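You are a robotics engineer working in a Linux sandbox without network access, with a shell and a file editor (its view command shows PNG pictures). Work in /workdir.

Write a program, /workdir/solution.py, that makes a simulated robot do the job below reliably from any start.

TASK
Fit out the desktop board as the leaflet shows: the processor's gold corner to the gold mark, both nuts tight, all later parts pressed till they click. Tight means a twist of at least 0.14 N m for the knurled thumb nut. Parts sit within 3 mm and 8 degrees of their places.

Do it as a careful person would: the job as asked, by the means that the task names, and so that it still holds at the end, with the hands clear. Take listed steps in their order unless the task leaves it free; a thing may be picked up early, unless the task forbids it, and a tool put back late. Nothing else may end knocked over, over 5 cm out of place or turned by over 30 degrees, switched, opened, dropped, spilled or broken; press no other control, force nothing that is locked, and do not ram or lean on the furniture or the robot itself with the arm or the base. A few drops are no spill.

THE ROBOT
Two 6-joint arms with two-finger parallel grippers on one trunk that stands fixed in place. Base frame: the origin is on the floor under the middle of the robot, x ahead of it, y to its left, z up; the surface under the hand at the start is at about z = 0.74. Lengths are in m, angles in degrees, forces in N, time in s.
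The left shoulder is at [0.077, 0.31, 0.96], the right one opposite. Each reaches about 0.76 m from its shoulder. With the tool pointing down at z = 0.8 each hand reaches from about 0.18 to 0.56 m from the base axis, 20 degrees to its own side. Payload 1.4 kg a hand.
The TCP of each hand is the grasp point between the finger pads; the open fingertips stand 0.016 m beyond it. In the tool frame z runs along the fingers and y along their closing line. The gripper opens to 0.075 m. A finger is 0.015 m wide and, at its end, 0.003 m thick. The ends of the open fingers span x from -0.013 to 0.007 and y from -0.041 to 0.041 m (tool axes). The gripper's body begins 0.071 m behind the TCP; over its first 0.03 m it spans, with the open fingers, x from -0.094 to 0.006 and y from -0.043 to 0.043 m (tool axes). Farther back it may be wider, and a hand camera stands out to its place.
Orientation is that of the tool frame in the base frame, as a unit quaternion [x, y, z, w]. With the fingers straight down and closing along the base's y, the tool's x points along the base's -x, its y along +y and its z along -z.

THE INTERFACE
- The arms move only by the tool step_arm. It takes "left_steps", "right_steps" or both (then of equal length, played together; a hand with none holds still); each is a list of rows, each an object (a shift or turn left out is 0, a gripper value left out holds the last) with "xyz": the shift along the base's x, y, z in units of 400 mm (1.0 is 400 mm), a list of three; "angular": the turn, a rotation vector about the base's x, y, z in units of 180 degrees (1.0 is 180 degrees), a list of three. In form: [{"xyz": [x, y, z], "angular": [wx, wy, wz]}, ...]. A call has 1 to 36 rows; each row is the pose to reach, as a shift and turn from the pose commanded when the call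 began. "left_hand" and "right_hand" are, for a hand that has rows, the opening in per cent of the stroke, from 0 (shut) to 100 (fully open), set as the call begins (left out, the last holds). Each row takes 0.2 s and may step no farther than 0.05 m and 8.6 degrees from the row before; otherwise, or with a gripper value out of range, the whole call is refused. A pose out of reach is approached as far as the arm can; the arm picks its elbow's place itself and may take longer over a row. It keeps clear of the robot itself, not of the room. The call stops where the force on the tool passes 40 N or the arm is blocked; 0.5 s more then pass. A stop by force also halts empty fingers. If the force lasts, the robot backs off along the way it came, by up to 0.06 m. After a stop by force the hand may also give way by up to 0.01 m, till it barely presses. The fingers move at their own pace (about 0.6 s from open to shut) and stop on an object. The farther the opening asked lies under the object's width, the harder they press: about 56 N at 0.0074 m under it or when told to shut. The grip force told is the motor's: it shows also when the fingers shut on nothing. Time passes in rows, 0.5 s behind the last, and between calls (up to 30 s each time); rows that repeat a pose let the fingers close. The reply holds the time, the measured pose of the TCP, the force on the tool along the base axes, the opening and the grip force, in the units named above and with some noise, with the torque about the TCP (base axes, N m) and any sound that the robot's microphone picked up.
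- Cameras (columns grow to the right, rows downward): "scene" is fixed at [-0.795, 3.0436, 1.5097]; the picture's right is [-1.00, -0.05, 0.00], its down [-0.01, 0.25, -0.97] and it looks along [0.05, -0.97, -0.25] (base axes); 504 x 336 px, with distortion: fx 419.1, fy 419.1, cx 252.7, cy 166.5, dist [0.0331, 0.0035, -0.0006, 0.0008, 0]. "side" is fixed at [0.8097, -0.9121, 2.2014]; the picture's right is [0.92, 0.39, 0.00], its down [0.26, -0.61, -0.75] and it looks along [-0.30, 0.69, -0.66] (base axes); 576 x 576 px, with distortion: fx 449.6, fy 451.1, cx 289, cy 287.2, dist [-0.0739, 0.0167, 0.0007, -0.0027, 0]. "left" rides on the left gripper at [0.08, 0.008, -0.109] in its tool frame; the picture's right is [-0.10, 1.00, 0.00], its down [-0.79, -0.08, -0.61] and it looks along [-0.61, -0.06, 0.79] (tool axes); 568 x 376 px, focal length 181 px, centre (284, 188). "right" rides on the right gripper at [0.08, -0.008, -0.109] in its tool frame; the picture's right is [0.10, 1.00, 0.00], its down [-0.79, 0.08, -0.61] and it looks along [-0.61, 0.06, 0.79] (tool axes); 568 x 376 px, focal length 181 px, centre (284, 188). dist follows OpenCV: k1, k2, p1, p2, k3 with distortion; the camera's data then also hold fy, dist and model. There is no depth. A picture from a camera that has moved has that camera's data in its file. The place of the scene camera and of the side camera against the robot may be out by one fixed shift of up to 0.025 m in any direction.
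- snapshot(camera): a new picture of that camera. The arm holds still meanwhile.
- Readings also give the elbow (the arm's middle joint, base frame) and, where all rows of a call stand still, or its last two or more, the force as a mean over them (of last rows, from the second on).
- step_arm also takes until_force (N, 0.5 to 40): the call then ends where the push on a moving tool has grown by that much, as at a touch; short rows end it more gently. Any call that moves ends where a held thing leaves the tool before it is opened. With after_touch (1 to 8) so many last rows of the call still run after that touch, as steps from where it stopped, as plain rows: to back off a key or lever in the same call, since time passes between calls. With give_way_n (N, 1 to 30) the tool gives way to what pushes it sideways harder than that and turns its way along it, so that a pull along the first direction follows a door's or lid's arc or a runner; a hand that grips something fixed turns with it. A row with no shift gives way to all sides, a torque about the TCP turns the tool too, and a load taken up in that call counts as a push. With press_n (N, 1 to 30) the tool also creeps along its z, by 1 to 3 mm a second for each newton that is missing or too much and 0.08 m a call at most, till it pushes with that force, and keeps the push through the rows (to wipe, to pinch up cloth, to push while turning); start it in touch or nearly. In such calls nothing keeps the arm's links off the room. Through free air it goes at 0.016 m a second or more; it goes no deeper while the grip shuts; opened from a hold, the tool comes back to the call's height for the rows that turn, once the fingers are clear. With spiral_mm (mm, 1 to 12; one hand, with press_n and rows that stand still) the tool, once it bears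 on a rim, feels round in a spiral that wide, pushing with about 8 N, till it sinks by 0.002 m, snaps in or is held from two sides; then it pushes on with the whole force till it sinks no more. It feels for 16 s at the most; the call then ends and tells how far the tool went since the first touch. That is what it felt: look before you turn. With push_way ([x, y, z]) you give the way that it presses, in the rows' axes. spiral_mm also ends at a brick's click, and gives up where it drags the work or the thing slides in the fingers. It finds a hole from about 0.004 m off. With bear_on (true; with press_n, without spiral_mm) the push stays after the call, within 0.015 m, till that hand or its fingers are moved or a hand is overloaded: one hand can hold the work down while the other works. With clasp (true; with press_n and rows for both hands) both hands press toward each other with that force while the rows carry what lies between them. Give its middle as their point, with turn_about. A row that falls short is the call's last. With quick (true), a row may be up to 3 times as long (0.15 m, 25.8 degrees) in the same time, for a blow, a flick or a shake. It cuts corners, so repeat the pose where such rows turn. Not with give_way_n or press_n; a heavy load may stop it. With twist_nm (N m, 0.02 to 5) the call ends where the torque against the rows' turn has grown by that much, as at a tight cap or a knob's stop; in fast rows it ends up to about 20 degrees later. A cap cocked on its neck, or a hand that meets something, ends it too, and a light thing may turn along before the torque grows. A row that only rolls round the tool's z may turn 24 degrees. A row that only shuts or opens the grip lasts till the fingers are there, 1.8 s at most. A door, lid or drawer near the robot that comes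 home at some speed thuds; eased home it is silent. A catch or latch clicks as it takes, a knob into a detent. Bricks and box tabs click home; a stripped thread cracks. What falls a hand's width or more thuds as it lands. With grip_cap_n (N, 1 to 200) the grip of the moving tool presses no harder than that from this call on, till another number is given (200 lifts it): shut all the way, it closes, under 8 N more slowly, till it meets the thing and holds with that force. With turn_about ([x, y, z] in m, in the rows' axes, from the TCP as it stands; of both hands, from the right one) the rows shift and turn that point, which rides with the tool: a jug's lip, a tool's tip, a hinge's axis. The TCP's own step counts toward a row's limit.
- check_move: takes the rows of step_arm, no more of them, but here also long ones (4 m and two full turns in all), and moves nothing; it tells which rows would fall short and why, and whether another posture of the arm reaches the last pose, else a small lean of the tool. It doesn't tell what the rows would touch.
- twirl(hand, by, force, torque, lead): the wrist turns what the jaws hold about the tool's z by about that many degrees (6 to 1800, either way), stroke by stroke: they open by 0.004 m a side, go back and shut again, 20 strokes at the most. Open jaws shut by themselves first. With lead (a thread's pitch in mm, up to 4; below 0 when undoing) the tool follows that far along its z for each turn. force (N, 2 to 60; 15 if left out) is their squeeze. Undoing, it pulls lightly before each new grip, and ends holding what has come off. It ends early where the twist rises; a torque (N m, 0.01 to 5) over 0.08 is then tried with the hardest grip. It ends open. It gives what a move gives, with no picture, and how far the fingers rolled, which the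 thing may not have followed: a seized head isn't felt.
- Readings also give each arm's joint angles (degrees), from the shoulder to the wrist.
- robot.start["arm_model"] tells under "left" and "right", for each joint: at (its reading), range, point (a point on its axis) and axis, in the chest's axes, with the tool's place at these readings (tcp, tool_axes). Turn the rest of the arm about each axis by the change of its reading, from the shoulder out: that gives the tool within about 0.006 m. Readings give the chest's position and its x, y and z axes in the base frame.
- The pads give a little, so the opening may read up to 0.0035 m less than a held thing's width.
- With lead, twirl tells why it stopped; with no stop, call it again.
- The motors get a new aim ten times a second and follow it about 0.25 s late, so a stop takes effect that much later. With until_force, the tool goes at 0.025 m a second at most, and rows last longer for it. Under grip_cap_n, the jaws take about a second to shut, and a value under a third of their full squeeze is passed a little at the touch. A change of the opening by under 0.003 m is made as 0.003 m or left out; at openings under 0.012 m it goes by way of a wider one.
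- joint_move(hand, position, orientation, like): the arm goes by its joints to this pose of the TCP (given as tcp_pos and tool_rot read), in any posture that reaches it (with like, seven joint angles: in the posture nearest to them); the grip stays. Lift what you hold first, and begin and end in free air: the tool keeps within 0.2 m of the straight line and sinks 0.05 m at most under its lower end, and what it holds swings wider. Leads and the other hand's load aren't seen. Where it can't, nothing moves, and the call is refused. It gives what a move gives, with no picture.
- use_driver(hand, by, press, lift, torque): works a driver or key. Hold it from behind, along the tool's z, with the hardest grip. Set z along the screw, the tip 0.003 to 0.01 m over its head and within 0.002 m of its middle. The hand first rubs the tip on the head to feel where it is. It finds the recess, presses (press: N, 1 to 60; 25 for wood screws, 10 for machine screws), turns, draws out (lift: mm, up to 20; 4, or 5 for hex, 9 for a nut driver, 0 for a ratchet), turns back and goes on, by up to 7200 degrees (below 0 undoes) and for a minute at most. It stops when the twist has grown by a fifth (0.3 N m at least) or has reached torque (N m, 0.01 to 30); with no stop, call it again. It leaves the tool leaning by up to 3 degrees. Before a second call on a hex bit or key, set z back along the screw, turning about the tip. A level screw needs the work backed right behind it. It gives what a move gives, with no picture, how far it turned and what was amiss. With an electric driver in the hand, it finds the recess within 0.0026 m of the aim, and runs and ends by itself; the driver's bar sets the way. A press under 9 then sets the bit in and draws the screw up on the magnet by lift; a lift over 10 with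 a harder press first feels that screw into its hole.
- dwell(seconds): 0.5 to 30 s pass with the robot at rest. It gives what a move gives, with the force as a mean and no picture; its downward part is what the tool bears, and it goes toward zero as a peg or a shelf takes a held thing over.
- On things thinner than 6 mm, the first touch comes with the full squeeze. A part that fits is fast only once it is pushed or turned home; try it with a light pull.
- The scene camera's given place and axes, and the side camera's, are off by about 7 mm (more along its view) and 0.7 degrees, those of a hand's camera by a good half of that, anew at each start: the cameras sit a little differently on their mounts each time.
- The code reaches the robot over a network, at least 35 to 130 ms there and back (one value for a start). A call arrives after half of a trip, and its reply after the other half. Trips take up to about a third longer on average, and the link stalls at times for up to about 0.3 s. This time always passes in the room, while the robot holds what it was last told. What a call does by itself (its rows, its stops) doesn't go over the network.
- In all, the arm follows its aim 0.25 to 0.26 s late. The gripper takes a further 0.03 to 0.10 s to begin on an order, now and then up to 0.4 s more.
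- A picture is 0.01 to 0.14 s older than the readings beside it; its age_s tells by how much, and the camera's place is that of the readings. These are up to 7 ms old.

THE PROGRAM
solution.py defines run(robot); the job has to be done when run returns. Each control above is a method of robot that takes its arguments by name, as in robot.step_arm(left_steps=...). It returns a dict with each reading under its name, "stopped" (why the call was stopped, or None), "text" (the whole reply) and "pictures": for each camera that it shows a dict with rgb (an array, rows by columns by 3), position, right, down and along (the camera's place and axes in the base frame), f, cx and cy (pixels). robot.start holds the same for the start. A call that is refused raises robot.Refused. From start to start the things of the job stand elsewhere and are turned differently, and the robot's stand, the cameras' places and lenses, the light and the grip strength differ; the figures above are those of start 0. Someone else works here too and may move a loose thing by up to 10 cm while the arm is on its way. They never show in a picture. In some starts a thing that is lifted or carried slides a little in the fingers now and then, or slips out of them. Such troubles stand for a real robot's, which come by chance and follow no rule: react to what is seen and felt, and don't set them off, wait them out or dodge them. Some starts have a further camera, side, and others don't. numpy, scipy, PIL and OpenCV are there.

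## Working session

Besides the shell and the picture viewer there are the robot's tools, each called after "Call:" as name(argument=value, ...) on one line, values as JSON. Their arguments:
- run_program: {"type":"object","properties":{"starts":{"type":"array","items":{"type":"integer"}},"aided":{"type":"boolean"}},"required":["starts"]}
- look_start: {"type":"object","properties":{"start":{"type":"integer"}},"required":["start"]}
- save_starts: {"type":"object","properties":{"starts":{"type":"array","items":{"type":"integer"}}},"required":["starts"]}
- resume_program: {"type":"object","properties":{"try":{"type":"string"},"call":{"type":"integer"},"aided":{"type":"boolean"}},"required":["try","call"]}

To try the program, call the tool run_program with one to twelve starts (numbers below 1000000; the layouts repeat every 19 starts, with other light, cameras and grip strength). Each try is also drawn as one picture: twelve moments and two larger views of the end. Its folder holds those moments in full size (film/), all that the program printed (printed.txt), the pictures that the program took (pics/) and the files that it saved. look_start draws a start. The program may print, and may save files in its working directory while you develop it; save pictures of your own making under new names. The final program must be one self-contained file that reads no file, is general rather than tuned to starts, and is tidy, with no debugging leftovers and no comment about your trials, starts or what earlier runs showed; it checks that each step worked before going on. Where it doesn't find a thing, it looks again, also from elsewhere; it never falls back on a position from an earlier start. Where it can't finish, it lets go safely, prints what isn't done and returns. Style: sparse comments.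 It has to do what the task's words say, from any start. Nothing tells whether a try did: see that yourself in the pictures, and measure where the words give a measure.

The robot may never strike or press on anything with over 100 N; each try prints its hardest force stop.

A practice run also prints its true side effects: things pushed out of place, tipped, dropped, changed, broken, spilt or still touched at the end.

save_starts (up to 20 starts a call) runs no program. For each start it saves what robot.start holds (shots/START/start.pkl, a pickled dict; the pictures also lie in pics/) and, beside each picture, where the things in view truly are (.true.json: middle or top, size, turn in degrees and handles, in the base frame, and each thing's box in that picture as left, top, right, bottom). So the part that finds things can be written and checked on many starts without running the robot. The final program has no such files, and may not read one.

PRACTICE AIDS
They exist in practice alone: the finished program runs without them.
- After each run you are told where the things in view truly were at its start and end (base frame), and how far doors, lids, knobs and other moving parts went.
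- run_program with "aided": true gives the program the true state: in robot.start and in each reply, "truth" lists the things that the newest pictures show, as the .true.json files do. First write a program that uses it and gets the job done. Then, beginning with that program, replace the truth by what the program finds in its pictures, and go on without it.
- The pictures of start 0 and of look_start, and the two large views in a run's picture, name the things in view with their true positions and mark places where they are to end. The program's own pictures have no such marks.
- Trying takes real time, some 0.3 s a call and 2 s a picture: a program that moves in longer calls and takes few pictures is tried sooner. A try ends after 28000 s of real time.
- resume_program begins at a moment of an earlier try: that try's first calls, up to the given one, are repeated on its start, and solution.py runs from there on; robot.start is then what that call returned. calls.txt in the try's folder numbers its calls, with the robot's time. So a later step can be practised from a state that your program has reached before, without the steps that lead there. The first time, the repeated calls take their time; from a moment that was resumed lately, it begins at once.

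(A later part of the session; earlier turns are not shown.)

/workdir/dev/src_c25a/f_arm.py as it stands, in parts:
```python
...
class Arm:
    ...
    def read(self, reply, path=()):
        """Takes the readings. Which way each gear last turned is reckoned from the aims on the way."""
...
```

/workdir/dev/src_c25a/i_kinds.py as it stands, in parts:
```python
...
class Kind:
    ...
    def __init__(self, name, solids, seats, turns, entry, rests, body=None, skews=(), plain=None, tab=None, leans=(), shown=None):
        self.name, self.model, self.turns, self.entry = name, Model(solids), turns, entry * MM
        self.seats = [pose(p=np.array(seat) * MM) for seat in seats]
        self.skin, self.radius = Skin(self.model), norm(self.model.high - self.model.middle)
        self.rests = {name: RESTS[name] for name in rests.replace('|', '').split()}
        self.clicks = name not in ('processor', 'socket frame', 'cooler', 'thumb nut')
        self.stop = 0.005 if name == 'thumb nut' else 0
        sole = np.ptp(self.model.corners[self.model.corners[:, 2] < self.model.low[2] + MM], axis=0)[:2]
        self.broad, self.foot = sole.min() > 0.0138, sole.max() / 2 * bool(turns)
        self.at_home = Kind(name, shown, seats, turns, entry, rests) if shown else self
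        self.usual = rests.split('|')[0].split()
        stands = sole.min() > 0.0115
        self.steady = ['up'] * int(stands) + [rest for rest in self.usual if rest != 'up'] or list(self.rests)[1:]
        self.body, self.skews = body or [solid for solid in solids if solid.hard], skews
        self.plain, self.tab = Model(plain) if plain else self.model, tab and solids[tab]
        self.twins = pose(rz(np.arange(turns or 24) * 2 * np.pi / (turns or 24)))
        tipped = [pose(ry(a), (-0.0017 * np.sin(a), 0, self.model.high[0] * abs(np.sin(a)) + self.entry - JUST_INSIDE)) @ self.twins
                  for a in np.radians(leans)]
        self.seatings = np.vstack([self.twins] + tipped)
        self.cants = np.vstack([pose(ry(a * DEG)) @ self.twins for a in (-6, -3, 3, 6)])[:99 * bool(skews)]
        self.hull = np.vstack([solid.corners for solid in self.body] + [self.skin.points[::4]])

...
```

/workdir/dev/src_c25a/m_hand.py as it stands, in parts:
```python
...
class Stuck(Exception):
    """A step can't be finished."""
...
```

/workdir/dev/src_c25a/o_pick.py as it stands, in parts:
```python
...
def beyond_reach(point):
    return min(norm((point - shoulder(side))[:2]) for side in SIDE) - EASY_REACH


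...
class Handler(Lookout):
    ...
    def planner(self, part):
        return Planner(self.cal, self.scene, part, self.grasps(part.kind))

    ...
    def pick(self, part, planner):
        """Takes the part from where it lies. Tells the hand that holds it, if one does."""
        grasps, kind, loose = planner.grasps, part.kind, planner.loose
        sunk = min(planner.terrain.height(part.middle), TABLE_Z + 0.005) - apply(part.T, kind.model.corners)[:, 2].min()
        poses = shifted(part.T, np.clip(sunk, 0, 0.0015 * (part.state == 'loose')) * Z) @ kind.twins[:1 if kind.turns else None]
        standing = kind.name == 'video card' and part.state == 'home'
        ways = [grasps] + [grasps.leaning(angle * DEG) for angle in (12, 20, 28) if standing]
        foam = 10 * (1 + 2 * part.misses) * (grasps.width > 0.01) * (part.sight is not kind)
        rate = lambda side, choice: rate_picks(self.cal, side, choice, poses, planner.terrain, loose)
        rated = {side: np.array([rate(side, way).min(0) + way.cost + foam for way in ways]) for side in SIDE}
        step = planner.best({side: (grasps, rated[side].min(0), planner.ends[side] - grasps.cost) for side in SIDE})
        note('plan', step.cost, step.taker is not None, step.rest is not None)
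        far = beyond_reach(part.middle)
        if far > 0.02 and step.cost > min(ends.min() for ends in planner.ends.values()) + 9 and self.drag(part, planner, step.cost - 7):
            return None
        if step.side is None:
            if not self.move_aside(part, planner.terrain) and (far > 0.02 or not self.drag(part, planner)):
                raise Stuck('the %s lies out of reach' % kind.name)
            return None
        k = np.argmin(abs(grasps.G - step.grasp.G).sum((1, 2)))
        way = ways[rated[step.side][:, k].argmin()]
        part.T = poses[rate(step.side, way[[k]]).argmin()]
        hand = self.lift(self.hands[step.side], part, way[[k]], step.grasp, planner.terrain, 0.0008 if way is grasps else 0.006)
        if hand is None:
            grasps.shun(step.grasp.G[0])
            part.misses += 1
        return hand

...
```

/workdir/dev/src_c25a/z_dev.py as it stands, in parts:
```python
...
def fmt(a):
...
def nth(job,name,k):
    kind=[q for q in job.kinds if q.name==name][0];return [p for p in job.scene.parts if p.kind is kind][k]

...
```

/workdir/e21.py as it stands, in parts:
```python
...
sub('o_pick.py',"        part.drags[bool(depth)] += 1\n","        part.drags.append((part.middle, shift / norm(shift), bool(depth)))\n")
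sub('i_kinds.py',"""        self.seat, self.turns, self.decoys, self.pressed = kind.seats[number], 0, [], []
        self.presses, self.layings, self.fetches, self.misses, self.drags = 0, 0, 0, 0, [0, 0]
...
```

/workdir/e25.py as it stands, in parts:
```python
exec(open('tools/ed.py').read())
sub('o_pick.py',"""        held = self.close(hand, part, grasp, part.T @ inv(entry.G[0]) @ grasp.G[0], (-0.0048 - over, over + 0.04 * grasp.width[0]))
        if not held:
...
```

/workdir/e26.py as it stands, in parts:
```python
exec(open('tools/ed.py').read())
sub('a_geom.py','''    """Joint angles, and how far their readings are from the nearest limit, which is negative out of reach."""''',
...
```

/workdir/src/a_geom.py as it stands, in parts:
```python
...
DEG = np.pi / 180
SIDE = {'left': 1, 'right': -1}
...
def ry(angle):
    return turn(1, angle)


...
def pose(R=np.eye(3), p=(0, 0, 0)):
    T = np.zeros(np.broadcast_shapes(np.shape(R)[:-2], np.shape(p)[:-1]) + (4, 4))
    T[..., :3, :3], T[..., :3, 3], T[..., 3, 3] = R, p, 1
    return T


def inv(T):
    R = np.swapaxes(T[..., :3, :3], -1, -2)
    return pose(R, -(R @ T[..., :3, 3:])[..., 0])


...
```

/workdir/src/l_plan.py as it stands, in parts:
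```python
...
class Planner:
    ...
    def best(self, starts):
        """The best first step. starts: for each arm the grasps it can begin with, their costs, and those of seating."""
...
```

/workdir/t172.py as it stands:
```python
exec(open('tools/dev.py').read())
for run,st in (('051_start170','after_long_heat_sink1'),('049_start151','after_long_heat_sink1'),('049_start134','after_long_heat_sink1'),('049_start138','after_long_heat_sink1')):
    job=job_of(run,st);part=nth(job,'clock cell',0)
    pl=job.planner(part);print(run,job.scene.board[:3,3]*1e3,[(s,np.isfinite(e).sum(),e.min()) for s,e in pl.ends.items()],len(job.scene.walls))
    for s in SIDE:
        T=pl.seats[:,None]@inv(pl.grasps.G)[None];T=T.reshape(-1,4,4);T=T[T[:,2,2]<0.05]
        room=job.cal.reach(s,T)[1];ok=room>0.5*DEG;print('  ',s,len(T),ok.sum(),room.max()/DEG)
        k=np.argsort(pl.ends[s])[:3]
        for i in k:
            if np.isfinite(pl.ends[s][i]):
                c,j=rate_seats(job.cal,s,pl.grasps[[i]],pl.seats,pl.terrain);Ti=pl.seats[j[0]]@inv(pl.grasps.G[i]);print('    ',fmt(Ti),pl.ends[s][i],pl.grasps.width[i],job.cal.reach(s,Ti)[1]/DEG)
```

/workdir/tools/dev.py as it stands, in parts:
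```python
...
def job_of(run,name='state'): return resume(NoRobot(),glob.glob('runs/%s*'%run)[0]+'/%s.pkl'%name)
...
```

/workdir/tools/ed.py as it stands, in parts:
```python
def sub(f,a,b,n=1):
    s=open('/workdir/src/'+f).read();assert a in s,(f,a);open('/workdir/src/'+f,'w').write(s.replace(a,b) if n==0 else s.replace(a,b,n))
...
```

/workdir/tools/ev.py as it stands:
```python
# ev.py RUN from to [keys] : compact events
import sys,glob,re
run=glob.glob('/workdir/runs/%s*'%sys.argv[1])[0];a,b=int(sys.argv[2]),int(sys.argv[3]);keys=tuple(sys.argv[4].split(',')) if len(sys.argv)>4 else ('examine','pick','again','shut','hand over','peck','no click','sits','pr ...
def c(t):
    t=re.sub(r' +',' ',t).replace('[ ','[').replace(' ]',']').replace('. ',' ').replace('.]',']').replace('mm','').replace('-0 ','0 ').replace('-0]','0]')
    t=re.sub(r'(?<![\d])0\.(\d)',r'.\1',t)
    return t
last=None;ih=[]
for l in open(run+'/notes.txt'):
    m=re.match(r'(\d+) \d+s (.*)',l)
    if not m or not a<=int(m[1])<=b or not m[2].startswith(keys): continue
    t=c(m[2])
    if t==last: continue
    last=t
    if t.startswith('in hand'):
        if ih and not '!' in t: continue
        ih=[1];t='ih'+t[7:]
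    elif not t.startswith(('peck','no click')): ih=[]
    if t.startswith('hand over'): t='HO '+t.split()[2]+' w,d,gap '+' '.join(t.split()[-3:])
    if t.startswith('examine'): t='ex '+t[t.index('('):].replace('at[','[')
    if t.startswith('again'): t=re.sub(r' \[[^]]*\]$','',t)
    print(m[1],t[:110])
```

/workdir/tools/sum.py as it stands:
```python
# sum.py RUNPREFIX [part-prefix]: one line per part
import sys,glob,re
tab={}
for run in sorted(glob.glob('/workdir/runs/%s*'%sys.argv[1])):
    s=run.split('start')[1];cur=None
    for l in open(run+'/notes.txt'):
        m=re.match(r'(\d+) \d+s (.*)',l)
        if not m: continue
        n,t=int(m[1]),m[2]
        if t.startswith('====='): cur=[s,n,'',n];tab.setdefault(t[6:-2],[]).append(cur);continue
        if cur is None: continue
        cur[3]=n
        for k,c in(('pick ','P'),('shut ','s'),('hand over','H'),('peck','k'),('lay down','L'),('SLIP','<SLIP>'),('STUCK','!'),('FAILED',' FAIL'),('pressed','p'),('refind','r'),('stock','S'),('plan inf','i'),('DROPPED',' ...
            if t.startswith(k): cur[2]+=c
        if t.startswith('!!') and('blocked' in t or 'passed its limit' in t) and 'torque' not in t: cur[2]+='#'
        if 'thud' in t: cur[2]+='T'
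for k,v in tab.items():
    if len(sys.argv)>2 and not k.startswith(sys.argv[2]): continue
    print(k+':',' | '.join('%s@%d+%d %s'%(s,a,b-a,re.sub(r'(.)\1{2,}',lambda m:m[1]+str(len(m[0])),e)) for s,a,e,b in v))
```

```bash
cd /workdir && cat src/n_look.py
```

```text
# ---------------------------------------------------------------- looking

LOOK_ALIKE = {'thumb nut', 'buzzer'}
HARD_TO_SEE = {'long heat sink', 'drive heat sink', 'clock cell', 'video card'}


def about(T, point, covariance):
    """The covariance of a pose from one about a point, both in the outer axes."""
    A = carry(T[:3, 3] - point)
    return A @ covariance @ A.T


def lying_doubt(part, T, across, up, tilt, yaw):
    if part.sight is not part.kind:
        tilt, yaw = 0.2, 0.8
    return about(T, apply(T, part.model.middle), spread(np.array([across, across, up]), np.array([tilt, tilt, yaw])))


def uncover(view, point):
    """Leaves only so much of the other arm masked as is nearer than a point."""
    eye = view.camera[:3, 3]
    view.blocked = view.palm | outline_mask(view.camera, [body for body in view.arm if norm(body.mean(0) - eye) < norm(point - eye)], 3)


class Lookout:
    """Both hands as carriers of cameras."""

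    def __init__(self, robot):
        self.cal = Calibration({side: nominal_mount(side) for side in SIDE})
        self.hands = {side: Hand(robot, side, self.cal) for side in SIDE}
        for side, hand in self.hands.items():
            hand.other = self.hands[OTHER[side]]
        self.steps, self.scene, self.watching = leaflet(), None, False
        self.kinds = [kind for step in self.steps for kind in step]

    def go(self, hand, T, terrain, opening=None):
        self.watching = False
        hand.other.park(terrain)
        hand.travel(T, terrain, opening)

    def sight_fingers(self, view):
        """Tells the calibration where the camera sits, from the fingers in its picture."""
        camera, blocked = view.camera, view.blocked
        view.camera, view.blocked = self.cal.mount(view.side), blocked | (np.arange(HEIGHT) >= 232)[:, None]
        fit = Fit(fingers(view.opening), np.eye(4), spread(8, 0.8), [view],
                  rounds=(1, 1) if self.cal.fingers[view.side] else (3, 2, 1, 1))
        if fit.share > 0.6:
            noise = np.linalg.inv(fit.information + np.linalg.inv(spread(30, 5))) + spread(0.2, 0.2)
            self.cal.add_fingers(view.side, inv(view.camera) @ fit.T, np.linalg.inv(noise))
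            self.cal.solve()
        view.camera, view.blocked = camera, blocked

    def sight_board(self, hand):
        """Takes a picture for the calibration and for finding things."""
        view, cal = hand.look(), self.cal
        self.sight_fingers(view)
        hand.frame(view)
        if cal.sightings[hand.side]:
            fit = Fit(BOARD, cal.board, 4 * view.doubt, [view], view.hand, (2, 1, 1))
        else:
            fit = max((Fit(BOARD, cal.board, view.doubt, [view], view.hand, (3, 2, 2, 1, 1), T)
                       for T in search_board(view)[:2] + [cal.board]), key=lambda f: f.share)
        note('sight', hand.side, fit.share, fit.count)
        if fit.share > 0.55 and fit.count > 60:
            cal.add_board(view, fit)
            view.board = inv(view.camera) @ fit.T
            cal.solve(3)
        return view

    def board_in(self, hand, view, lows=()):
        """Fits the board to a picture. The hand keeps the last pose that it made out from its present place.

        A hand that bears on something is higher than it reads, so that the board may seem to lie lower by one of lows."""
        scene, held = self.scene, [(h.part.model, h.load) for h in self.hands.values() if h.part is not None]
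        start = scene.board if hand.board is None else hand.board
        shift = start @ inv(scene.board)
        others = view.hand + held + [(model, shift @ T) for model, T in scene.things()]
        fitted = lambda doubt, rounds, T: Fit(BOARD, scene.board, 4 * view.doubt + doubt, [view], others, rounds, T)
        fits = [fitted(spread(1, 0.1), (2, 1, 1), start)] + [fitted(spread(3, 0.3), (2, 1, 1), shifted(start, -low * Z)) for low in lows]
        if max(f.share for f in fits) < 0.58:
            fits.append(fitted(spread(4, 0.4), (4, 3, 2, 1, 1), start))
        fit = max(fits, key=lambda f: f.share + 0.03 * (f is fits[0]))
        hand.board = fit.T if fit.share > 0.33 and fit.count > 40 else start
        note('board', fit.share, fit.count, difference(fit.T, scene.board), len(fits))
        return fit

    def look(self, hand):
        """A picture taken in free air, which also serves the calibration."""
        view = hand.look()
        fit = self.board_in(hand, view)
        if fit.share > 0.6 and fit.count > 150:
            relative = inv(view.camera) @ fit.T
            self.cal.add_board(view, fit)
            self.cal.solve(1)
            hand.frame(view)
            hand.board = view.camera @ relative
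        return view

    def unsteadiness(self, view, T):
        """The covariance of a pose, as a picture shows it, that comes from the doubt about the camera's place."""
        return about(T, self.cal.board[:3, 3], view.doubt)

    def viewpoints(self, hand, terrain, target, distance):
        """Free poses of the tool that show a place, each with its readings and the cost of its distance and posture."""
        radial, mount = np.arctan2(*(target - shoulder(hand.side))[1::-1]), self.cal.mount(hand.side)
        yaw, tilt, roll, right, down, far = np.random.default_rng(0).uniform(
            (-50 * DEG, -20 * DEG, -108 * DEG, -0.8, -0.75, 0), (50 * DEG, 70 * DEG, 108 * DEG, 0.8, -0.2, 1), (12000, 6)).T
        R, far = pointing(radial + yaw, tilt, roll), 1 + 1.3 * far ** 2
        sight = (R @ mount[:3, :3] @ np.c_[right, down, 1 + 0 * far][..., None])[..., 0]
        sight /= norm(sight)[:, None]
        T = pose(R, target - sight * (distance * far)[:, None] - R @ mount[:3, 3])
        q, room = self.cal.reach(hand.side, T)
        cost = 2 * (far - 1) + 0.6 * right ** 2 + 2 * (down + 0.3) ** 2 + 0.1 * norm(q - hand.q) + 0.1 * abs(roll)
        ok = np.flatnonzero(room > 6 * DEG)
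        for balls in (hand.balls(0.075)[::7], hand.balls(0.075)):
            ok = ok[terrain.headroom(T[ok], balls) > hand.ROOM + 0.001]
        return T[ok], q[ok], cost[ok], sight[ok]

    def viewpoint(self, hand, terrain, target, distance, unlike=(), along=Z):
        """The cost and the tool's pose for a steep, free view of a place, unlike some others and fairly along an axis."""
        T, _, cost, sight = self.viewpoints(hand, terrain, target, distance)
        ray = target - sight[:, None] * np.linspace(0.03, distance, 25)[:, None]
        cost = cost + 4 * (1 + sight[:, 2]) + 3 * (terrain.distance(ray).min(1) < 0.003) + 6 * lack(abs(sight @ along), 0.75)
        for view in unlike:
            cost += 3 * lack(norm(target - sight * distance - view.camera[:3, 3]), distance)
        return (cost.min(), T[cost.argmin()]) if len(cost) else (np.inf, None)

    def crossing_view(self, holder, tool, terrain, unlike=()):
        """The other tool's pose for a view of the held part that adds the most to the holder's own, if there is one."""
        hand, kind, load = holder.other, holder.part.kind, tool @ holder.grasp.G[0]
        target, mount = apply(load, kind.model.middle * (1, 1, 0.7)), self.cal.mount(holder.other.side)
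        T, q, cost, sight = self.viewpoints(hand, terrain, target, 0.13 + 0.5 * kind.radius)
        own = target - (tool @ self.cal.mount(holder.side))[:3, 3]
        cost = cost / 2 - np.log(1.01 - (sight @ own / norm(own)) ** 2) + 2 * lack(-sight[:, 2], 0.5)
        for other in unlike:
            cost += 4 * lack(norm((T @ mount)[:, :3, 3] - (other @ mount)[:3, 3]), 0.12)
        ok = np.argsort(cost)
        ok = ok[hand.room(q[ok], terrain, 0.075, 0.035) > hand.ROOM][:600] if len(ok) else ok
        seen = in_view(kind, load, (T[ok] @ mount)[:, :3, 3], [(tool, holder.opening)], terrain)
        return T[ok[np.argmin(cost[ok] - 2 * np.log(seen + 0.01))]] if len(ok) else None

    def table_places(self, side):
        return apply(self.cal.board, np.array([(0.12, 0.2, 0), (0.2, 0.3, 0), (0.08, 0.37, 0), (-0.16, 0.33, 0), (-0.17, 0.1, 0)]) * (1, SIDE[side], 1))

    def survey(self):
        cal, views = self.cal, []
        overhead = Terrain([], 0.83)
        self.hands['left'].drive([self.hands['left'].parking])
        for side in ('right', 'left'):
            hand, s = self.hands[side], SIDE[side]
            hand.travel(pose(pointing(-15 * s * DEG, 25 * DEG), (0.44, 0.09 * s - 0.05, 0.95)), overhead)
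            views.append(self.sight_board(hand))
            for yaw, tilt, roll, (x, y, z) in ((45, 10, -50, (-0.07, 0.07, 0.9)), (10, 45, 20, (0.05, 0.09, 0.9)),
                                               (30, 15, 80, (-0.08, 0.1, 0.91))):
                T = pose(pointing(-s * yaw * DEG, tilt * DEG, -s * roll * DEG), cal.board[:3, 3] * (1, 1, 0) + (x, s * y, z))
                while cal.reach(side, T)[1] < 6 * DEG:
                    T = shifted(T, 0.03 * (shoulder(side) - T[:3, 3]) * (1, 1, 0))
                hand.travel(T, overhead)
                views.append(self.sight_board(hand))
            if len(cal.sightings[side]) < 2:
                raise Stuck('the board was not found')
            terrain = Terrain([(Model([box((160, 400), 640, (0, 300), WHITE)]), cal.board)], 0.825)
            for place in self.table_places(side):
                hand.travel(self.viewpoint(hand, terrain, place, 0.22)[1], terrain)
                views.append(self.sight_board(hand))
            hand.park(terrain)
        for view in views:
            self.hands[view.side].frame(view)
        self.scene = Scene(cal.board, self.kinds, views)
        self.take_stock(views)

    def take_stock(self, views):
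        """Finds all loose parts anew, with closer looks at what is in doubt or was out of sight."""
        scene, visited = self.scene, [np.zeros(3)]
        loose = [part for part in scene.parts if part.state == 'loose']
        scene.find(loose, views)
        for rounds in range(4):
            before = len(views)
            note('stock', ' '.join('%s(%d,%d)%.2f' % (p.kind.name[:6], *p.middle[:2] * 1e3, p.trust) if p.T is not None else p.kind.name + '?' for p in loose))
            for part in loose:
                if part.T is not None and part.trust < (1 if part.kind.name in LOOK_ALIKE else 0.45):
                    close = self.close_up(part, ())
                    views = views + close
                    if close and not self.examine(part, close):
                        part.trust = 0
            if rounds < 3 and any(part.trust < 0.3 for part in loose):
                scene.find([part for part in loose if part.trust < 0.3], views)
                for place in sorted(scene.unexplained(views), key=lambda p: p[1]) * any(part.trust < 0.3 for part in loose):
                    if norm(np.array(visited) - place).min() > 0.045:
                        visited.append(place)
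                        views = views + self.glance(place, 0.16)
                scene.find([part for part in loose if part.trust < 0.3], views)
            if len(views) == before:
                break
        return views

    def glance(self, place, distance, *wishes):
        """A picture of a place from close by, with the free hand that sees it best, as a list of one or none."""
        terrain = self.scene.terrain()
        (_, T), hand = min(((self.viewpoint(hand, terrain, place, distance, *wishes), hand) for hand in self.hands.values()
                            if hand.part is None), key=lambda o: o[0][0] + norm(place - shoulder(o[1].side)))
        if T is None:
            return []
        self.go(hand, T, terrain, 0.075)
        return [self.look(hand)]

    def close_up(self, part, unlike):
        along = part.T[:3, 2] if part.kind.name == 'buzzer' else Z
        return self.glance(part.middle, 0.125 + 0.7 * part.kind.radius, unlike, along)

    def best_fit(self, part, views, place, reach, but):
        """The merit of the part's best fit near a place, which is over 1 if it passes, and its pose."""
        scene, kind, around = self.scene, part.kind, self.scene.around(but)
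        others, guesses = lambda view: view.hand + around, [(part.T, 1)]
        leaning = lambda T: part.state == 'astray' or 0.07 < abs(T[2, :3]).sum() - 1 and kind.turns
        doubts = lambda T: (((2, 2, 3, 3), (6, 4, 12, 12)) if leaning(T) else
                            ((3, 0.7, 0.5, 1.5), (7, 1, 2, 3)) if part.state == 'home' else ((3, 0.7, 1.5, 6), (5, 1, 4, 12)))
        known = part.trust == 1 and part.T is not None and norm(part.middle - place) < 0.001
        if part.state == 'astray':
            guesses = [(part.T, part.trust)] + scene.fallen(part, views, 0.25)
        if part.state == 'loose' and not (known and kind.name == 'clock cell' and not part.misses):
            found = scene.search(kind, views, place, reach + 0.15 * kind.radius, scene.hider(but), 4)
            found = [(T, share) for T, _, share in found if share > max(0.12, found[0][2] - 0.25)]
            guesses = [(scene.settle(kind, T), share) for T, share in found]
            guesses += [(scene.settle(kind, T, TABLE_Z + 0.008), share)
                        for (T, share), (high, _) in zip(found, guesses) if high[2, 3] > T[2, 3] + 0.004]
            if known and all(kind.apart(T, part.T)[1] > 15 * DEG for T, _ in guesses):
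                guesses.append((part.T, max([0.15] + [share - 0.1 for _, share in found])))
        fits = [(seek(part.sight, T, *[lying_doubt(part, T, *doubt) + self.unsteadiness(views[0], T) for doubt in doubts(T)], views, others), share)
                for T, share in guesses]
        fits.sort(key=lambda f: -f[0].worth - 0.5 * f[1] - 0.08 * kind.lies_as_usual(f[0].T))
        note('examine', kind.name, [(f.look, f.share, share) for f, share in fits], fits and fits[0][0].T, fits and err(part, fits[0][0].T), view=views[-1], show=[(part.model, f.T) for f, _ in fits])
        if not fits or not fits[0][0].sure or fits[0][0].look + fits[0][1] / 2 < 0.65 - 0.15 * known:
            return 0, None
        fit = fits[0][0]
        if part.state == 'home' and kind.name == 'memory stick' and fit.look < 0.78:
            return 0, None
        still = known and np.less(kind.apart(fit.T, part.T), (0.005, 10 * DEG)).all()
        strict = (part.state == 'loose' or part.state == 'astray' and not known) and kind.name not in HARD_TO_SEE and not still
        return (fit.look + fit.share / 2) / (0.95 if strict else 0.72), dot_up(kind, fit.T, views, others)

    def examine(self, part, views):
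        """Sets the part's pose from close pictures, or that of another part that turns out to lie there. Tells whether it is there."""
        place, rivals = part.middle, {}
        found = [(*self.best_fit(part, views, place, 0.006, [part]), part)]
        if part.state == 'loose' and found[0][0] < 1.25:
            for other in sorted(self.scene.parts, key=lambda p: -p.trust):
                alike = {part.kind.name, other.kind.name} <= LOOK_ALIKE
                if other.state == 'loose' and other.kind is not part.kind and (alike or other.T is None and other.kind.name not in HARD_TO_SEE):
                    rivals[other.kind] = other
            found += [(*self.best_fit(other, views, place, 0.014, [part, other]), other) for other in rivals.values()]
        merit, T, winner = max(found, key=lambda f: f[0] - 0.12 * (f[2] is not part))
        if merit < 1 + 0.12 * (winner is not part):
            return False
        winner.T, winner.trust = T, 1
        if winner is not part:
            part.decoys.append(place)
            part.lose(part.last)
        return winner is part

    def confirm(self, part, views):
        """Looks closely at where the part should be, and sets its pose. Tells whether it is there."""
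        unlike = [view for view in views if norm(view.camera[:3, 3] - part.middle) < 0.2 + part.kind.radius]
        for _ in range(2):
            close = self.close_up(part, unlike) if part.T is not None else []
            views += close
            unlike += close
            self.scene.review(close, part)
            if close and self.examine(part, close):
                self.scene.find_missing(close, 0.3)
                return True
        return False

    def wider_looks(self, last):
        """More and more pictures round a place and then of the whole table, each time with the least share that is worth a look."""
        if last is not None:
            yield self.glance(last, 0.26), 0.35
            yield [view for shift in 0.08 * np.array([X, Y, -X, -Y]) for view in self.glance(last + shift, 0.2)], 0.2
        for least in (0.15, 0.1):
            views = [view for side in SIDE for place in self.table_places(side) for view in self.glance(place, 0.1 + 0.8 * least)]
            yield self.take_stock(views), least

    def locate(self, part):
        """Sets the part's pose from close by. Where it isn't found, the search goes wider and wider."""
        scene, views = self.scene, []
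        if part.T is not None:
            last, trusted = part.middle, part.trust == 1 or part.state != 'loose'
            if self.confirm(part, views):
                return
            if part.state == 'home':
                pad = scene.pads[part.home[0]][1]
                views += [view for x in (-0.08, 0.08) for view in self.glance(apply(pad, x * X), 0.24)]
                scene.find_pad(part.home[0], views, scene.grounds(views))
                note('pad', difference(scene.pads[part.home[0]][1], pad))
                if self.confirm(part, views):
                    return
            part.decoys += [last] * (not trusted)
            part.lose(last)
        last = part.last
        for more, least in self.wider_looks(last):
            views += more
            for _ in range(2):
                if part.T is None:
                    scene.find_missing(views[-24:], least)
                    for T, share in scene.fallen(part, views[-10:], 0.3)[:1] if part.T is None and least < 0.3 else ():
                        part.T, part.trust, part.state = T, share, 'astray'
                    note('refind', least, part.T, part.state)
                if part.T is not None:
                    place = part.middle
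                    if self.confirm(part, views):
                        return
                    part.decoys.append(place)
                    part.lose(last)
            part.decoys = part.decoys * (least > 0.15)
        raise Stuck('the %s was not found' % part.kind.name)

    def in_hand(self, hand, views, around):
        """Measures how the hand holds its part, which may also have swung round in the fingers. The first view is its own."""
        kind, tool, n = hand.part.kind, views[0].tool, len(views)
        axes, T, others = np.kron(np.eye(2), tool[:3, :3]), tool @ hand.prior, lambda view: view.hand + around
        doubts = lambda T: [about(T, apply(tool, ANCHOR), axes @ spread(np.array(shift), np.array(angle)) @ axes.T) for shift, angle in (
            ((1.2 * n, 0.4, n), (0.5 * n, 1.5, 0.5 * n)), ((4, 0.6, 4), (3, 7, 3)))]
        for view in views:
            uncover(view, apply(T, kind.model.middle))
        fit = seek(kind, T, *doubts(T), views, others)
        if not fit.sure and fit.seen > 0.3:
            swung = [tool @ pose(ry(angle), ANCHOR) @ shifted(hand.prior, -ANCHOR) for angle in np.radians((-65, -42, -20, 20, 42, 65))]
            better = max((seek(kind, T, *doubts(T), views, others) for T in swung), key=lambda f: f.worth)
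            note('swung', '%.2f/%.2f/%.1f' % (better.look, better.share, better.seen), difference(inv(tool) @ better.T, hand.prior))
            if better.sure and better.look > max(0.55, fit.look + 0.2):
                fit, fit.surprise = better, True
        for view in views: note('in hand', '%.2f/%.2f/%.1f' % (fit.look, fit.share, fit.seen) + '!' * fit.surprise, difference(inv(tool) @ fit.T, hand.prior), view=view, show=[(hand.part.model, fit.T)])
        hand.unsure = 0 if fit.sure or fit.seen < 0.3 else hand.unsure + 1
        if fit.surprise and not fit.sure:
            hand.grasp.G[0] = hand.prior
            return fit
        righted = dot_up(kind, fit.T, views, others, 0.1)
        hand.grasp.G[0] = inv(tool) @ righted
        if fit.surprise or righted is not fit.T:
            hand.prior = hand.grasp.G[0].copy()
        return fit

    def watch(self, holder, tool, terrain, unlike=()):
        """Sets the free hand where its camera shows the held part from another side."""
        hand, T = holder.other, self.crossing_view(holder, tool, terrain, unlike)
        note('watch', T)
        self.watching = T is not None
        if self.watching:
            hand.travel(T, terrain, 0.075)

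    def side_views(self, hand, board):
        """The watching hand's picture, if there is one, placed to agree with this pose of the board."""
        if not self.watching:
            return []
        view = hand.other.look()
        fit = self.board_in(hand.other, view)
        shift = board @ inv(hand.other.board)
        view.camera, view.hand[0] = shift @ view.camera, (view.hand[0][0], shift @ view.tool)
        return [view] * bool(fit.share > 0.45 and fit.count > 80)

    def sight_seat(self, hand, free=False, lows=()):
        """Measures the held part and the board together. Tells the board's pose and the part's fit."""
        view, scene = self.look(hand) if free else hand.look(), self.scene
        if not free:
            self.board_in(hand, view, lows)
        board = hand.board
        seated = [(p.model, board @ inv(scene.board) @ p.T) for p in scene.parts if p.state == 'seated']
        return board, self.in_hand(hand, [view] + self.side_views(hand, board), [(BOARD, board)] + seated)
```

```bash
cd /workdir && cp -r src dev/src_c26a && cat > e27.py <<'EOF'
exec(open('tools/ed.py').read())
sub('i_kinds.py', """        self.seatings = np.vstack([self.twins] + tipped)
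        self.cants = np.vstack([pose(ry(a * DEG)) @ self.twins for a in (-6, -3, 3, 6)])[:99 * bool(skews)]
""", """        canted = [pose(ry(a * DEG)) @ self.twins for a in (-3, 3, -6, 6)]
        self.seatings = np.vstack([self.twins] + tipped + canted * (name == 'clock cell'))
        self.cants = np.vstack(canted)[:99 * bool(skews)]
""")
EOF
python3 e27.py && ./mk.sh x9.py && (ulimit -v 3000000; timeout 200 python3 -u t172.py)
```

```text
051_start170 [562.17 -75.44 754.38] [('left', np.int64(28), np.float64(6.574558566668738)), ('right', np.int64(128), np.float64(3.045862871017669))] 9
   left 25324 2892 36.787372396106875
     at[578 -15 780] z[ 0.06 -0.82 -0.57] y[ 0.99 -0.    0.1 ] 6.574558566668738 0.0032 2.4045830025824975
     at[578 -15 780] z[ 0.06 -0.82 -0.57] y[ 0.99 -0.    0.1 ] 6.581434314325415 0.0032 2.404583002582453
     at[577 -17 785] z[ 0.07 -0.77 -0.64] y[-0.99  0.   -0.1 ] 6.930394355813764 0.0032 1.9577944445297581
   right 25324 5618 49.93515219425714
     at[578 -33 781] z[ 0.09  0.57 -0.81] y[-0.99  0.   -0.1 ] 3.045862871017669 0.0032 3.867655600881144
     at[578 -33 781] z[ 0.09  0.57 -0.81] y[-0.99  0.   -0.1 ] 3.052738618674346 0.0032 3.8676556008811884
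     at[578 -34 780] z[ 0.08  0.64 -0.76] y[-0.99  0.   -0.1 ] 3.1021836517324743 0.0032 7.068487959692436
049_start151 [561.93 -76.25 754.92] [('left', np.int64(30), np.float64(5.7554961484390965)), ('right', np.int64(132), np.float64(3.0169680291596634))] 1
   left 25324 3022 36.84156207017154
     at[577 -18 785] z[ 0.07 -0.77 -0.64] y[-0.99 -0.   -0.1 ] 5.7554961484390965 0.0032 2.6892887248997086
     at[577 -18 785] z[ 0.07 -0.77 -0.64] y[-0.99 -0.   -0.1 ] 5.757153521728215 0.0032 2.6892887248996833
     at[577 -16 780] z[ 0.06 -0.82 -0.57] y[0.99 0.   0.1 ] 5.841126452357424 0.0032 2.9457250603348286
   right 25324 5640 49.9220207193853
     at[577 -34 781] z[ 0.09  0.57 -0.81] y[-0.99 -0.   -0.1 ] 3.0169680291596634 0.0032 4.008101105026594
     at[577 -34 781] z[ 0.09  0.57 -0.81] y[-0.99 -0.   -0.1 ] 3.018625402448783 0.0032 4.008101105026543
     at[577 -35 780] z[ 0.08  0.64 -0.76] y[-0.99 -0.   -0.1 ] 3.102679383376056 0.0032 7.190272244708657
049_start134 [561.99 -75.21 754.37] [('left', np.int64(126), np.float64(2.6069859965006517)), ('right', np.int64(82), np.float64(3.5493618665221915))] 1
   left 25324 3950 41.69306610170504
     at[579 -24 781] z[ 0.04 -0.71 -0.71] y[-1.    0.   -0.05] 2.6069859965006517 0.0032 3.0922556303216617
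     at[579 -24 781] z[ 0.04 -0.71 -0.71] y[-1.    0.   -0.05] 2.6138012774116057 0.0032 3.0922556303216617
     at[577 -19 782] z[ 0.08 -0.57 -0.81] y[-0.99  0.   -0.1 ] 2.624482382399509 0.0032 4.155357686843508
   right 25324 4810 48.79138006834252
     at[578 -34 780] z[ 0.08  0.64 -0.76] y[-0.99  0.   -0.1 ] 3.5493618665221915 0.0032 4.215966930357384
     at[578 -34 780] z[ 0.08  0.64 -0.76] y[-0.99  0.   -0.1 ] 3.5562200743142123 0.0032 4.215966930357384
     at[577 -34 782] z[ 0.08  0.64 -0.76] y[-0.99  0.   -0.1 ] 3.7219124727528445 0.0032 4.232457255723917
049_start138 [561.64 -74.64 754.73] [('left', np.int64(184), np.float64(3.0738939072386837)), ('right', np.int64(96), np.float64(3.5459808195031934))] 1
   left 25332 4636 44.25567470233675
     at[578 -23 781] z[ 0.03 -0.77 -0.64] y[ 1.   -0.    0.05] 3.0738939072386837 0.0032 6.437619957813114
     at[578 -23 781] z[ 0.03 -0.77 -0.64] y[ 1.   -0.    0.05] 3.084366439034159 0.0032 6.437619957813114
     at[578 -20 783] z[ 0.04 -0.5  -0.86] y[-1.    0.   -0.05] 3.1467949140423883 0.0032 2.3174073541965785
   right 25332 5086 49.088569714400954
     at[577 -33 780] z[ 0.08  0.64 -0.76] y[-0.99  0.   -0.1 ] 3.5459808195031934 0.0032 5.037938653365044
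     at[577 -33 780] z[ 0.08  0.64 -0.76] y[-0.99  0.   -0.1 ] 3.5565089929980918 0.0032 5.0379386533650194
     at[577 -33 783] z[ 0.08  0.64 -0.76] y[-0.99  0.   -0.1 ] 3.6344356496527612 0.0032 5.0536661950772945
```

```bash
cd /workdir && cat > e27.py <<'EOF'
exec(open('tools/ed.py').read())
sub('i_kinds.py', """        canted = [pose(ry(a * DEG)) @ self.twins for a in (-3, 3, -6, 6)]
        self.seatings = np.vstack([self.twins] + tipped + canted * (name == 'clock cell'))
""", """        canted = [pose(ry(a * DEG)) @ self.twins for a in (-3, 3, -6, 6)]
        self.seatings = np.vstack([self.twins] + tipped + canted[:2] * (name == 'clock cell'))
""")
sub('o_pick.py', """        if step.side is None:
            if not self.move_aside""", """        if step.side is None and part.state == 'home':
            step = planner.best({side: (grasps, rated[side].min(0), np.zeros(len(grasps))) for side in SIDE})
            if step.side is None:
                raise Stuck('the %s cannot be got at' % kind.name)
        if step.side is None:
            if not self.move_aside""")
sub('o_pick.py', """        far = beyond_reach(part.middle)
""", """        far = beyond_reach(part.middle) * (part.state != 'home')
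""")
EOF
python3 e27.py && ./mk.sh x9.py && (ulimit -v 3000000; timeout 200 python3 -u t172.py | grep -v "^     ") ; cat tools/dev.py; cat tools/rep.py; cat t166.py
```

```text
051_start170 [562.17 -75.44 754.38] [('left', np.int64(6), np.float64(10.541917894661953)), ('right', np.int64(72), np.float64(3.4718338667633217))] 9
   left 15452 1682 36.448352746126815
   right 15452 3434 49.93515219425714
049_start151 [561.93 -76.25 754.92] [('left', np.int64(6), np.float64(10.640374277413418)), ('right', np.int64(76), np.float64(3.457843967215028))] 1
   left 15452 1780 36.537854625098234
   right 15452 3448 49.9220207193853
049_start134 [561.99 -75.21 754.37] [('left', np.int64(64), np.float64(2.6069859965006517)), ('right', np.int64(34), np.float64(4.967299531686468))] 1
   left 15452 2364 40.88093968565539
   right 15452 2908 48.79138006834252
049_start138 [561.64 -74.64 754.73] [('left', np.int64(138), np.float64(3.0738939072386837)), ('right', np.int64(46), np.float64(4.41897092061388))] 1
   left 15460 2786 44.25567470233675
   right 15460 3110 49.088569714400954
exec(open('/workdir/tools/base.py').read());exec(open('/workdir/src/z_dev.py').read())
def note(*a,view=None,show=()):
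    if a[0]!='run': print(' '.join(fmt(x) for x in a))
class NoRobot:
    start=None;Refused=Exception
def job_of(run,name='state'): return resume(NoRobot(),glob.glob('runs/%s*'%run)[0]+'/%s.pkl'%name)
def put(hand,T,opening=None):
    hand.q=hand.aim=hand.cal.readings(hand.side,T)
    if opening is not None: hand.opening=opening
def synth(job,camera,extra=()):
    th=job.scene.around()+list(extra)
    for h in job.hands.values():
        th+=[(fingers(h.opening),h.tool),(palm(h.opening),h.tool)]+([(h.part.model,h.load)] if h.part else [])
    th=[(m,T) for m,T in th if apply(inv(camera)@T,m.corners)[:,2].min()>0.003 or m is BOARD]
    c,f,n,o=render(th,camera,(0,0,568,376),1);c[0]=MAT
    return np.clip(c[f],0,255).astype(np.uint8)[::-1,::-1].copy()
def view_of(d):
    v=View.__new__(View);v.__dict__.update(d);v.pixels=cv2.imdecode(d['pixels'],1);v.blocked=np.zeros((HEIGHT,WIDTH),np.uint8)
    v.hand=[(fingers(v.opening),v.tool),(fingers(v.other[1]),v.other[0])];return v
def live(d):
    v=view_of(d);tool,opening,links=v.other
    corners=0.04*np.array(list(itertools.product((-1,1),repeat=3)))
    bodies=bodies_of([(palm(opening),tool),(CAMERA_CASE,tool)])+[c+corners for c in links]
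    v.arm=[b for b in bodies if apply(inv(v.camera),b)[:,2].min()>0]
    v.palm=outline_mask(v.camera,bodies_of([(palm(v.opening),v.tool)]),3);v.blocked=v.palm|outline_mask(v.camera,v.arm,3);v.backdrop=v.strange=None
    return v
exec(open('/workdir/tools/dev.py').read())
def note(*a,**k): pass
def replay(run,state,a,b):
    job=job_of(run,state);S,L,R=logs(run,a-3,b);d=glob.glob('runs/%s*'%run)[0];out=[]
    pics=dict(zip([int(l.split()[0]) for l in open(d+'/calls.txt') if 'snapshot' in l],sorted(glob.glob(d+'/pics/*.png'),key=lambda f:int(f.split('/')[-1].split('_')[0]))[len(glob.glob(d+'/pics/000*.png')):]))
    off=min(range(-9,10),key=lambda o:sum((n+o in pics)!=(name=='snapshot') for n,name,_,_ in L if a<=n<=b)+.01*abs(o))
    class Rb:
        def snapshot(s,camera): return {'pictures':{camera:{'rgb':cv2.imread(pics[s.n+off])[...,::-1].copy()}}}
    rb=Rb()
    for h in job.hands.values(): h.robot=rb;h.part=None;h.board=None
    for n,name,kw,r in L:
        if n>b: break
        if name!='snapshot':
            for h in job.hands.values(): h.read(r);h.board=None
        elif n>=a:
            rb.n=n;v=job.look(job.hands[kw['camera']]);v.n=n;v.truth=r.get('truth');out.append(v)
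    return job,out
CASES=[('048_start110','after_long_heat_sink1',494,515,'clock cell',0),('039_start70','after_long_heat_sink1',905,926,'clock cell',0),
('049_start146','after_memory_stick',1170,1190,'memory stick',1),('039_start59','after_memory_stick',958,980,'memory stick',1),('042_start80','after_wireless_module',439,460,'network card',0)]
exec(open('/workdir/tools/rep.py').read())
keep=undump('data/fallen.pkl');rows=[]
for i,(job,V,name,k) in enumerate(keep):
    if i==1: continue
    KINDS=leaflet();JOB[:]=[job]
    sc=job.scene;sc.floor=Terrain([(BOARD,sc.board)]+sc.pads);part=nth(job,name,k);part.lose(None);V=V[:5]
    if i==3: part=nth(job,name,0);part.lose(None)
    t=time.time();f=sc.fallen(part,V,0.1);print(name,'%.1fs'%(time.time()-t),[(fmt(T),round(s,2)) for T,s in f][:3])
    things=[(BOARD,sc.board)]+[(p.model,p.T) for p in sc.parts if p.state=='seated'];row=[]
    for v in V[:4]:
        w=sc.against(v,things);u,y=np.clip(project(v.camera,sc.board[:3,3][None])[0],(130,110),(WIDTH-130,HEIGHT-110)).astype(int)
        im=v.pixels.copy();im=np.uint8(im*0.5+np.where(w.backdrop,0,w.strange)[...,None]*np.array([127,127,0]))
        row.append(cv2.resize(im[y-110:y+110,u-130:u+130][::-1,::-1,::-1],None,fx=1.4,fy=1.4))
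    rows.append(np.hstack(row))
    if f:
        part.T,part.trust,part.state=f[0][0],f[0][1],'astray'
        v=clearest(V,part.middle,part.kind.radius,lambda v:v.blocked|outline_mask(v.camera,bodies_of(v.hand)),1)
        def note(*a,**k):
            if a[0]=='examine': print('  ',' '.join(fmt(x) for x in a))
        print('  ',fmt(job.best_fit(part,v,part.middle,.006,[part])));part.lose(None)
        def note(*a,**k): pass
    print('   others',[(p.kind.name[:5],round(g[0][1],2)) for p in sc.parts if p.state!='seated' and p.kind is not part.kind for g in [sc.fallen(p,V,.1)] if g])
cv2.imwrite('v/a.png',np.vstack(rows))
```

```bash
cd /workdir && cat > t176.py <<'EOF'
exec(open('tools/dev.py').read())
for run,st in (('051_start170','after_long_heat_sink1'),('049_start151','after_long_heat_sink1'),('049_start134','after_long_heat_sink1'),('049_start138','after_long_heat_sink1')):
    job=job_of(run,st);part=nth(job,'clock cell',0)
    job.scene.walls=job.scene.walls[:1]
    job.lift=lambda hand,part,entry,*a:print('  lift',hand.side,fmt(part.T@inv(entry.G[0])),entry.width)
    t=time.time();job.pick(part,job.planner(part));print(run,part.state,'%.1f'%(time.time()-t))
EOF
(ulimit -v 3000000; timeout 200 python3 -u t176.py); python3 tools/ev.py 051_start154 55 300 examine,refind,SLIP,stock,STUCK,gone,pick,shut 2>&1 | cut -c1-260 | head -60
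```

```text
plan 21 False False
  lift left at[581 128 763] z[ 0.64 -0.01 -0.77] y[ 0.01  1.   -0.  ] [0.02]
051_start170 home 0.5
plan 22 False False
  lift left at[581 128 763] z[ 0.64 -0.   -0.77] y[0. 1. 0.] [0.02]
049_start151 home 0.5
plan 15.97 False False
  lift left at[573 123 773] z[-0.04 -0.71 -0.71] y[-1.    0.06 -0.  ] [0.]
049_start134 home 1.1
plan 7.94 False False
  lift left at[578 131 770] z[-0.06 -0.76 -0.64] y[ 1.   -0.08  0.  ] [0.]
049_start138 home 0.4
57 ex ((1.00 .88 1)) [405 -244 753] z[0 0 1] y[-.05 1 0] E(0 0 0 t0/0)
57 pick processor right at[405 -247 770] z[-.01 .17 -.98] y[-1 -.05 0] 40.0 56.0 9.1
62 shut 38.6 [40] 57
67 SLIP processor at[476 -27 833] z[-.05 -.07 1] y[.09 .99 .07]
70 refind .35 None loose
80 refind .20 None loose
103 stock processor? cooler(637,-189).87 thumb (665,82).54 thumb nut? fan(776,-395).64 square(607,142).94 long h(2
105 ex ((.99 .86 .70) (.77 .70 .65) (.56 .29 .53) (.53 .32 .54)) [667 84 741] z[.01 .01 1] y[.12 .99 -.01] E(2 0 1
107 ex ((.66 .48 .36) (.66 .34 .40) (.46 .44 .35) (.46 .40 .37)) [615 -341 747] z[-.34 .94 -.06] y[.94 .34 0] E?
107 ex ((1.03 .91 .46) (.56 .59 .48) (.59 .40 .53) (.60 .41 .48)) [603 -347 740] z[0 -.01 1] y[.25 .97 0] E(0 -1 0
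107 ex () () ()
121 stock processor? cooler(637,-189).87 thumb (667,84)1.00 thumb (602,-347)1.00 fan(776,-395).64 square(607,142).
123 ex ((1.12 .98 .64) (1.01 .91 .61) (.51 .44 .47) (.55 .64 .47)) [308 -60 745] z[.89 -.45 -.01] y[-.45 -.89 0] E
125 stock processor? cooler(637,-189).87 thumb (667,84)1.00 thumb (602,-347)1.00 fan(776,-395).64 square(607,142).
125 refind .15 None loose
147 stock processor? cooler(640,-193).92 thumb (665,80).68 thumb (601,-349).61 fan(780,-397).55 square(607,143).91
150 ex () () ()
150 ex () () ()
150 ex () () ()
153 ex ((1.12 .96 .56) (.91 .88 .54) (.50 .38 .35) (.48 .33 .34)) [604 -345 740] z[-.01 0 1] y[-.22 .98 0] E(1 1 0
156 ex ((1.14 .91 .64) (1.07 .87 .61) (.48 .39 .47) (.48 .37 .44)) [308 -60 746] z[.9 -.44 0] y[-.44 -.9 0] E?
167 stock processor? cooler(640,-193).92 thumb (665,80).68 thumb (604,-344)1.00 fan(780,-397).55 square(607,143).9
170 ex () () ()
170 ex () () ()
170 ex () () ()
173 stock processor? cooler(640,-193).92 thumb (666,80).65 thumb (604,-344)1.00 fan(780,-397).55 square(607,143).9
176 ex () () ()
176 ex () () ()
176 ex () () ()
176 stock processor? cooler(640,-193).92 thumb (666,80).65 thumb (604,-344)1.00 fan(780,-397).55 square(607,143).9
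179 ex () () ()
179 ex () () ()
179 ex () () ()
179 refind .10 None loose
179 STUCK the processor was not found
182 refind .35 None loose
191 refind .20 None loose
214 stock processor? cooler(637,-190).89 thumb (665,82).50 thumb (601,-346).61 fan(778,-393).66 square(607,143).94
216 ex ((1.00 .85 .77) (.79 .68 .65) (.54 .30 .52)) [667 83 740] z[0 .01 1] y[-.37 .93 -.01] E(1 0 0 t0/0)
218 ex ((1.07 .96 .58) (.88 .94 .52) (.47 .31 .34)) [604 -346 740] z[-.01 0 1] y[.2 .98 0] E(1 0 0 t1/0)
221 ex ((1.15 .78 .74) (1.11 .74 .73) (.78 .58 .56) (.45 .32 .51)) [308 -58 746] z[.9 -.44 -.02] y[-.44 -.9 -.01] 
238 stock processor? cooler(637,-190).89 thumb (667,83)1.00 thumb (604,-346)1.00 fan(778,-393).66 square(607,143).
238 refind .15 None loose
260 stock processor? cooler(640,-193).92 thumb (665,81).73 thumb (601,-349).59 fan(779,-395).54 square(607,143).91
263 ex () () ()
263 ex () () ()
263 ex () () ()
266 ex ((1.02 .96 .58) (.85 .91 .56) (.49 .41 .34) (.46 .31 .39)) [604 -345 740] z[0 0 1] y[-.07 1 0] E(1 1 0 t0/0
269 ex ((1.14 .96 .67) (1.06 .89 .65) (.52 .43 .48) (.43 .27 .46)) [308 -59 746] z[.9 -.45 0] y[-.45 -.9 0] E?
280 stock processor? cooler(640,-193).92 thumb (665,81).73 thumb (603,-344)1.00 fan(779,-395).54 square(607,143).9
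282 ex () () ()
282 ex () () ()
282 ex () () ()
284 stock processor? cooler(640,-193).92 thumb (665,80).62 thumb (603,-344)1.00 fan(779,-395).54 square(607,143).9
287 ex () () ()
287 ex () () ()
287 ex () () ()
287 stock processor? cooler(640,-193).92 thumb (665,80).62 thumb (603,-344)1.00 fan(779,-395).54 square(607,143).9
290 ex () () ()
290 ex () () ()
```

```bash
cd /workdir && python3 tools/sum.py 049 clock 2>&1 | cut -c1-200; python3 tools/ev.py 049_start151 380 700 plan,pick,shut,next,peck,hand,lay 2>&1 | cut -c1-200 | grep -A14 -i "pick clock" | head -40
```

```text
clock cell: 133@784+50 P3s | 134@891+73 PsPsHsHsHsk | 136@578+39 Psk | 138@528+98 PsHsHsHsk##np | 141@565+44 PsPsk | 142@564+30 Psk | 145@557+52 PsPsk | 146@778+157 PsPsPsPsPsPsPsHsHsk##np | 147@637+3
```

```bash
cd /workdir && cat > t177.py <<'EOF'
exec(open('/workdir/tools/rep.py').read())
import sys
print([f.split('/')[-1] for f in glob.glob('runs/051_start154/*.pkl')])
EOF
python3 t177.py; cat x17.py; python3 tools/shots.py 051_start154 3 1 69 70 71 2>&1 | tail -3; cat tools/shots.py
```

```text
['log_00907.pkl', 'state.pkl', 'after_survey.pkl', 'after_square_heat_sink.pkl', 'after_long_heat_sink1.pkl', 'log_00290.pkl', 'log_00946.pkl', 'log_00482.pkl', 'after_clock_cell.pkl', 'after_processor.pkl', 'after_socket_frame.pkl', 'after_long_heat_sink.pkl', 'log_00601.pkl', 'after_cooler.pkl', 'log_00054.pkl', 'log_00649.pkl', 'log_00696.pkl', 'log_00738.pkl', 'after_fan.pkl', 'log_00874.pkl', 'after_stick_drive.pkl']

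DROPS={};TWIST=[]
_drive=Hand.drive
def _my_drive(self,aims,**o):
    if self.part is not None and o.get('rest')==4 and self.part.kind.name in DROPS and len(aims)>1:
        f=DROPS.pop(self.part.kind.name);path=[self.aim]
        for a in aims: path+=self.ramp(path[-1],a)
        _drive(self,path[1:2+int(f*(len(path)-2))]);note('DROP',self.part.kind.name,self.load)
        self.grip(min(self.opening+.02,.075));self.grip(0);raise Slipped(self)
    return _drive(self,aims,**o)
Hand.drive=_my_drive
_close=Handler.close
def _my_close(self,hand,part,grasp,T,bounds):
    ok=_close(self,hand,part,grasp,T,bounds)
    if ok and part.kind.name=='clock cell' and TWIST:
        a=TWIST.pop();m=part.model.middle;R=rx(a*DEG);hand.prior=hand.prior@pose(R,m-R@m);hand.grasp.G[0]=hand.prior;note('TWIST',a)
    return ok
Handler.close=_my_close
LATE=('memory','secur','buzz','start','wire','netw','video')
EARLY=('proc','sock','cool','fan','squa','long','cloc','stic','driv')
PLAN={169:(('long',)+LATE,{},0),170:(('long','cloc')+LATE,{},0),
 152:(('fan','cool','squa','cloc','stic','driv','memo','secu','buzz'),{'square heat sink':.9},40),
 153:(LATE,{'buzzer':.8},0),154:(EARLY,{'processor':.6},0),156:(LATE,{'start button':1.},0),158:(EARLY[3:]+('memo',),{'long heat sink':.7},-35),
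 159:(LATE,{'memory stick':.8},0),162:(LATE,{'network card':.5},0),163:(LATE,{},0),161:(('squa','long','cloc','stic','driv','memo','vide'),{'stick drive':.9,'video card':.3},0),167:(LATE,{'wireless module':.9},0)}
def run(robot):
    job=begin(robot);n=int(re.search(r'start(\d+)',os.getcwd())[1]);names,drops,tw=PLAN[n];DROPS.update(drops);TWIST.extend([tw]*bool(tw))
    def more():
        if time.time()<BEGAN+52*60: job.hands['left'].clicks-=1;LIMIT[:]=[NOW[0]+100,BEGAN+62*60];job.mend()
    guard(job,lambda:(job.survey(),save(job,'after_survey'),whole(job,names,skip=('thumb nut',),budget=330,minutes=58),more()))
  File "/workdir/show.py", line 7, in sheet
    h=max(i.shape[0] for i in ims);w=max(i.shape[1] for i in ims)
ValueError: max() iterable argument is empty
# usage: shots.py RUN cols zoom call[r|f]...   draws noted views with their fitted models
import sys
exec(open('/workdir/tools/base.py').read());exec(open('/workdir/src/z_dev.py').read())
run=glob.glob('runs/%s*'%sys.argv[1])[0];SH,LG,RU=logs(os.path.basename(run));K={k.name:k for s in leaflet() for k in s}
cols,k=int(sys.argv[2]),float(sys.argv[3]);ims=[];lab=[]
for a in sys.argv[4:]:
    raw=a.endswith('r');full=a.endswith('f');n=int(a.rstrip('rf'))
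    for c,name,v,show in SH:
        if c==n:
            th=[(K[m[0]].model if m else BOARD,T) for m,T in show]
            if full or not th: fr=(0,0,568,376);z=1
            else:
                px=project(v['camera'],apply(th[0][1],th[0][0].middle));h=int(210/k);u,w=int(np.clip(px[0],h,568-h)),int(np.clip(px[1],h,376-h));fr=(u-h,w-h,u+h,w+h);z=int(k)
            ims.append(outline(v['pixels'] if v['pixels'].ndim==3 else cv2.imdecode(v['pixels'],1),[] if raw else th[:1],v['camera'],fr,z));lab.append('%d %s'%(c,name))
sheet(ims,cols,'v/a.png',1,lab)
```

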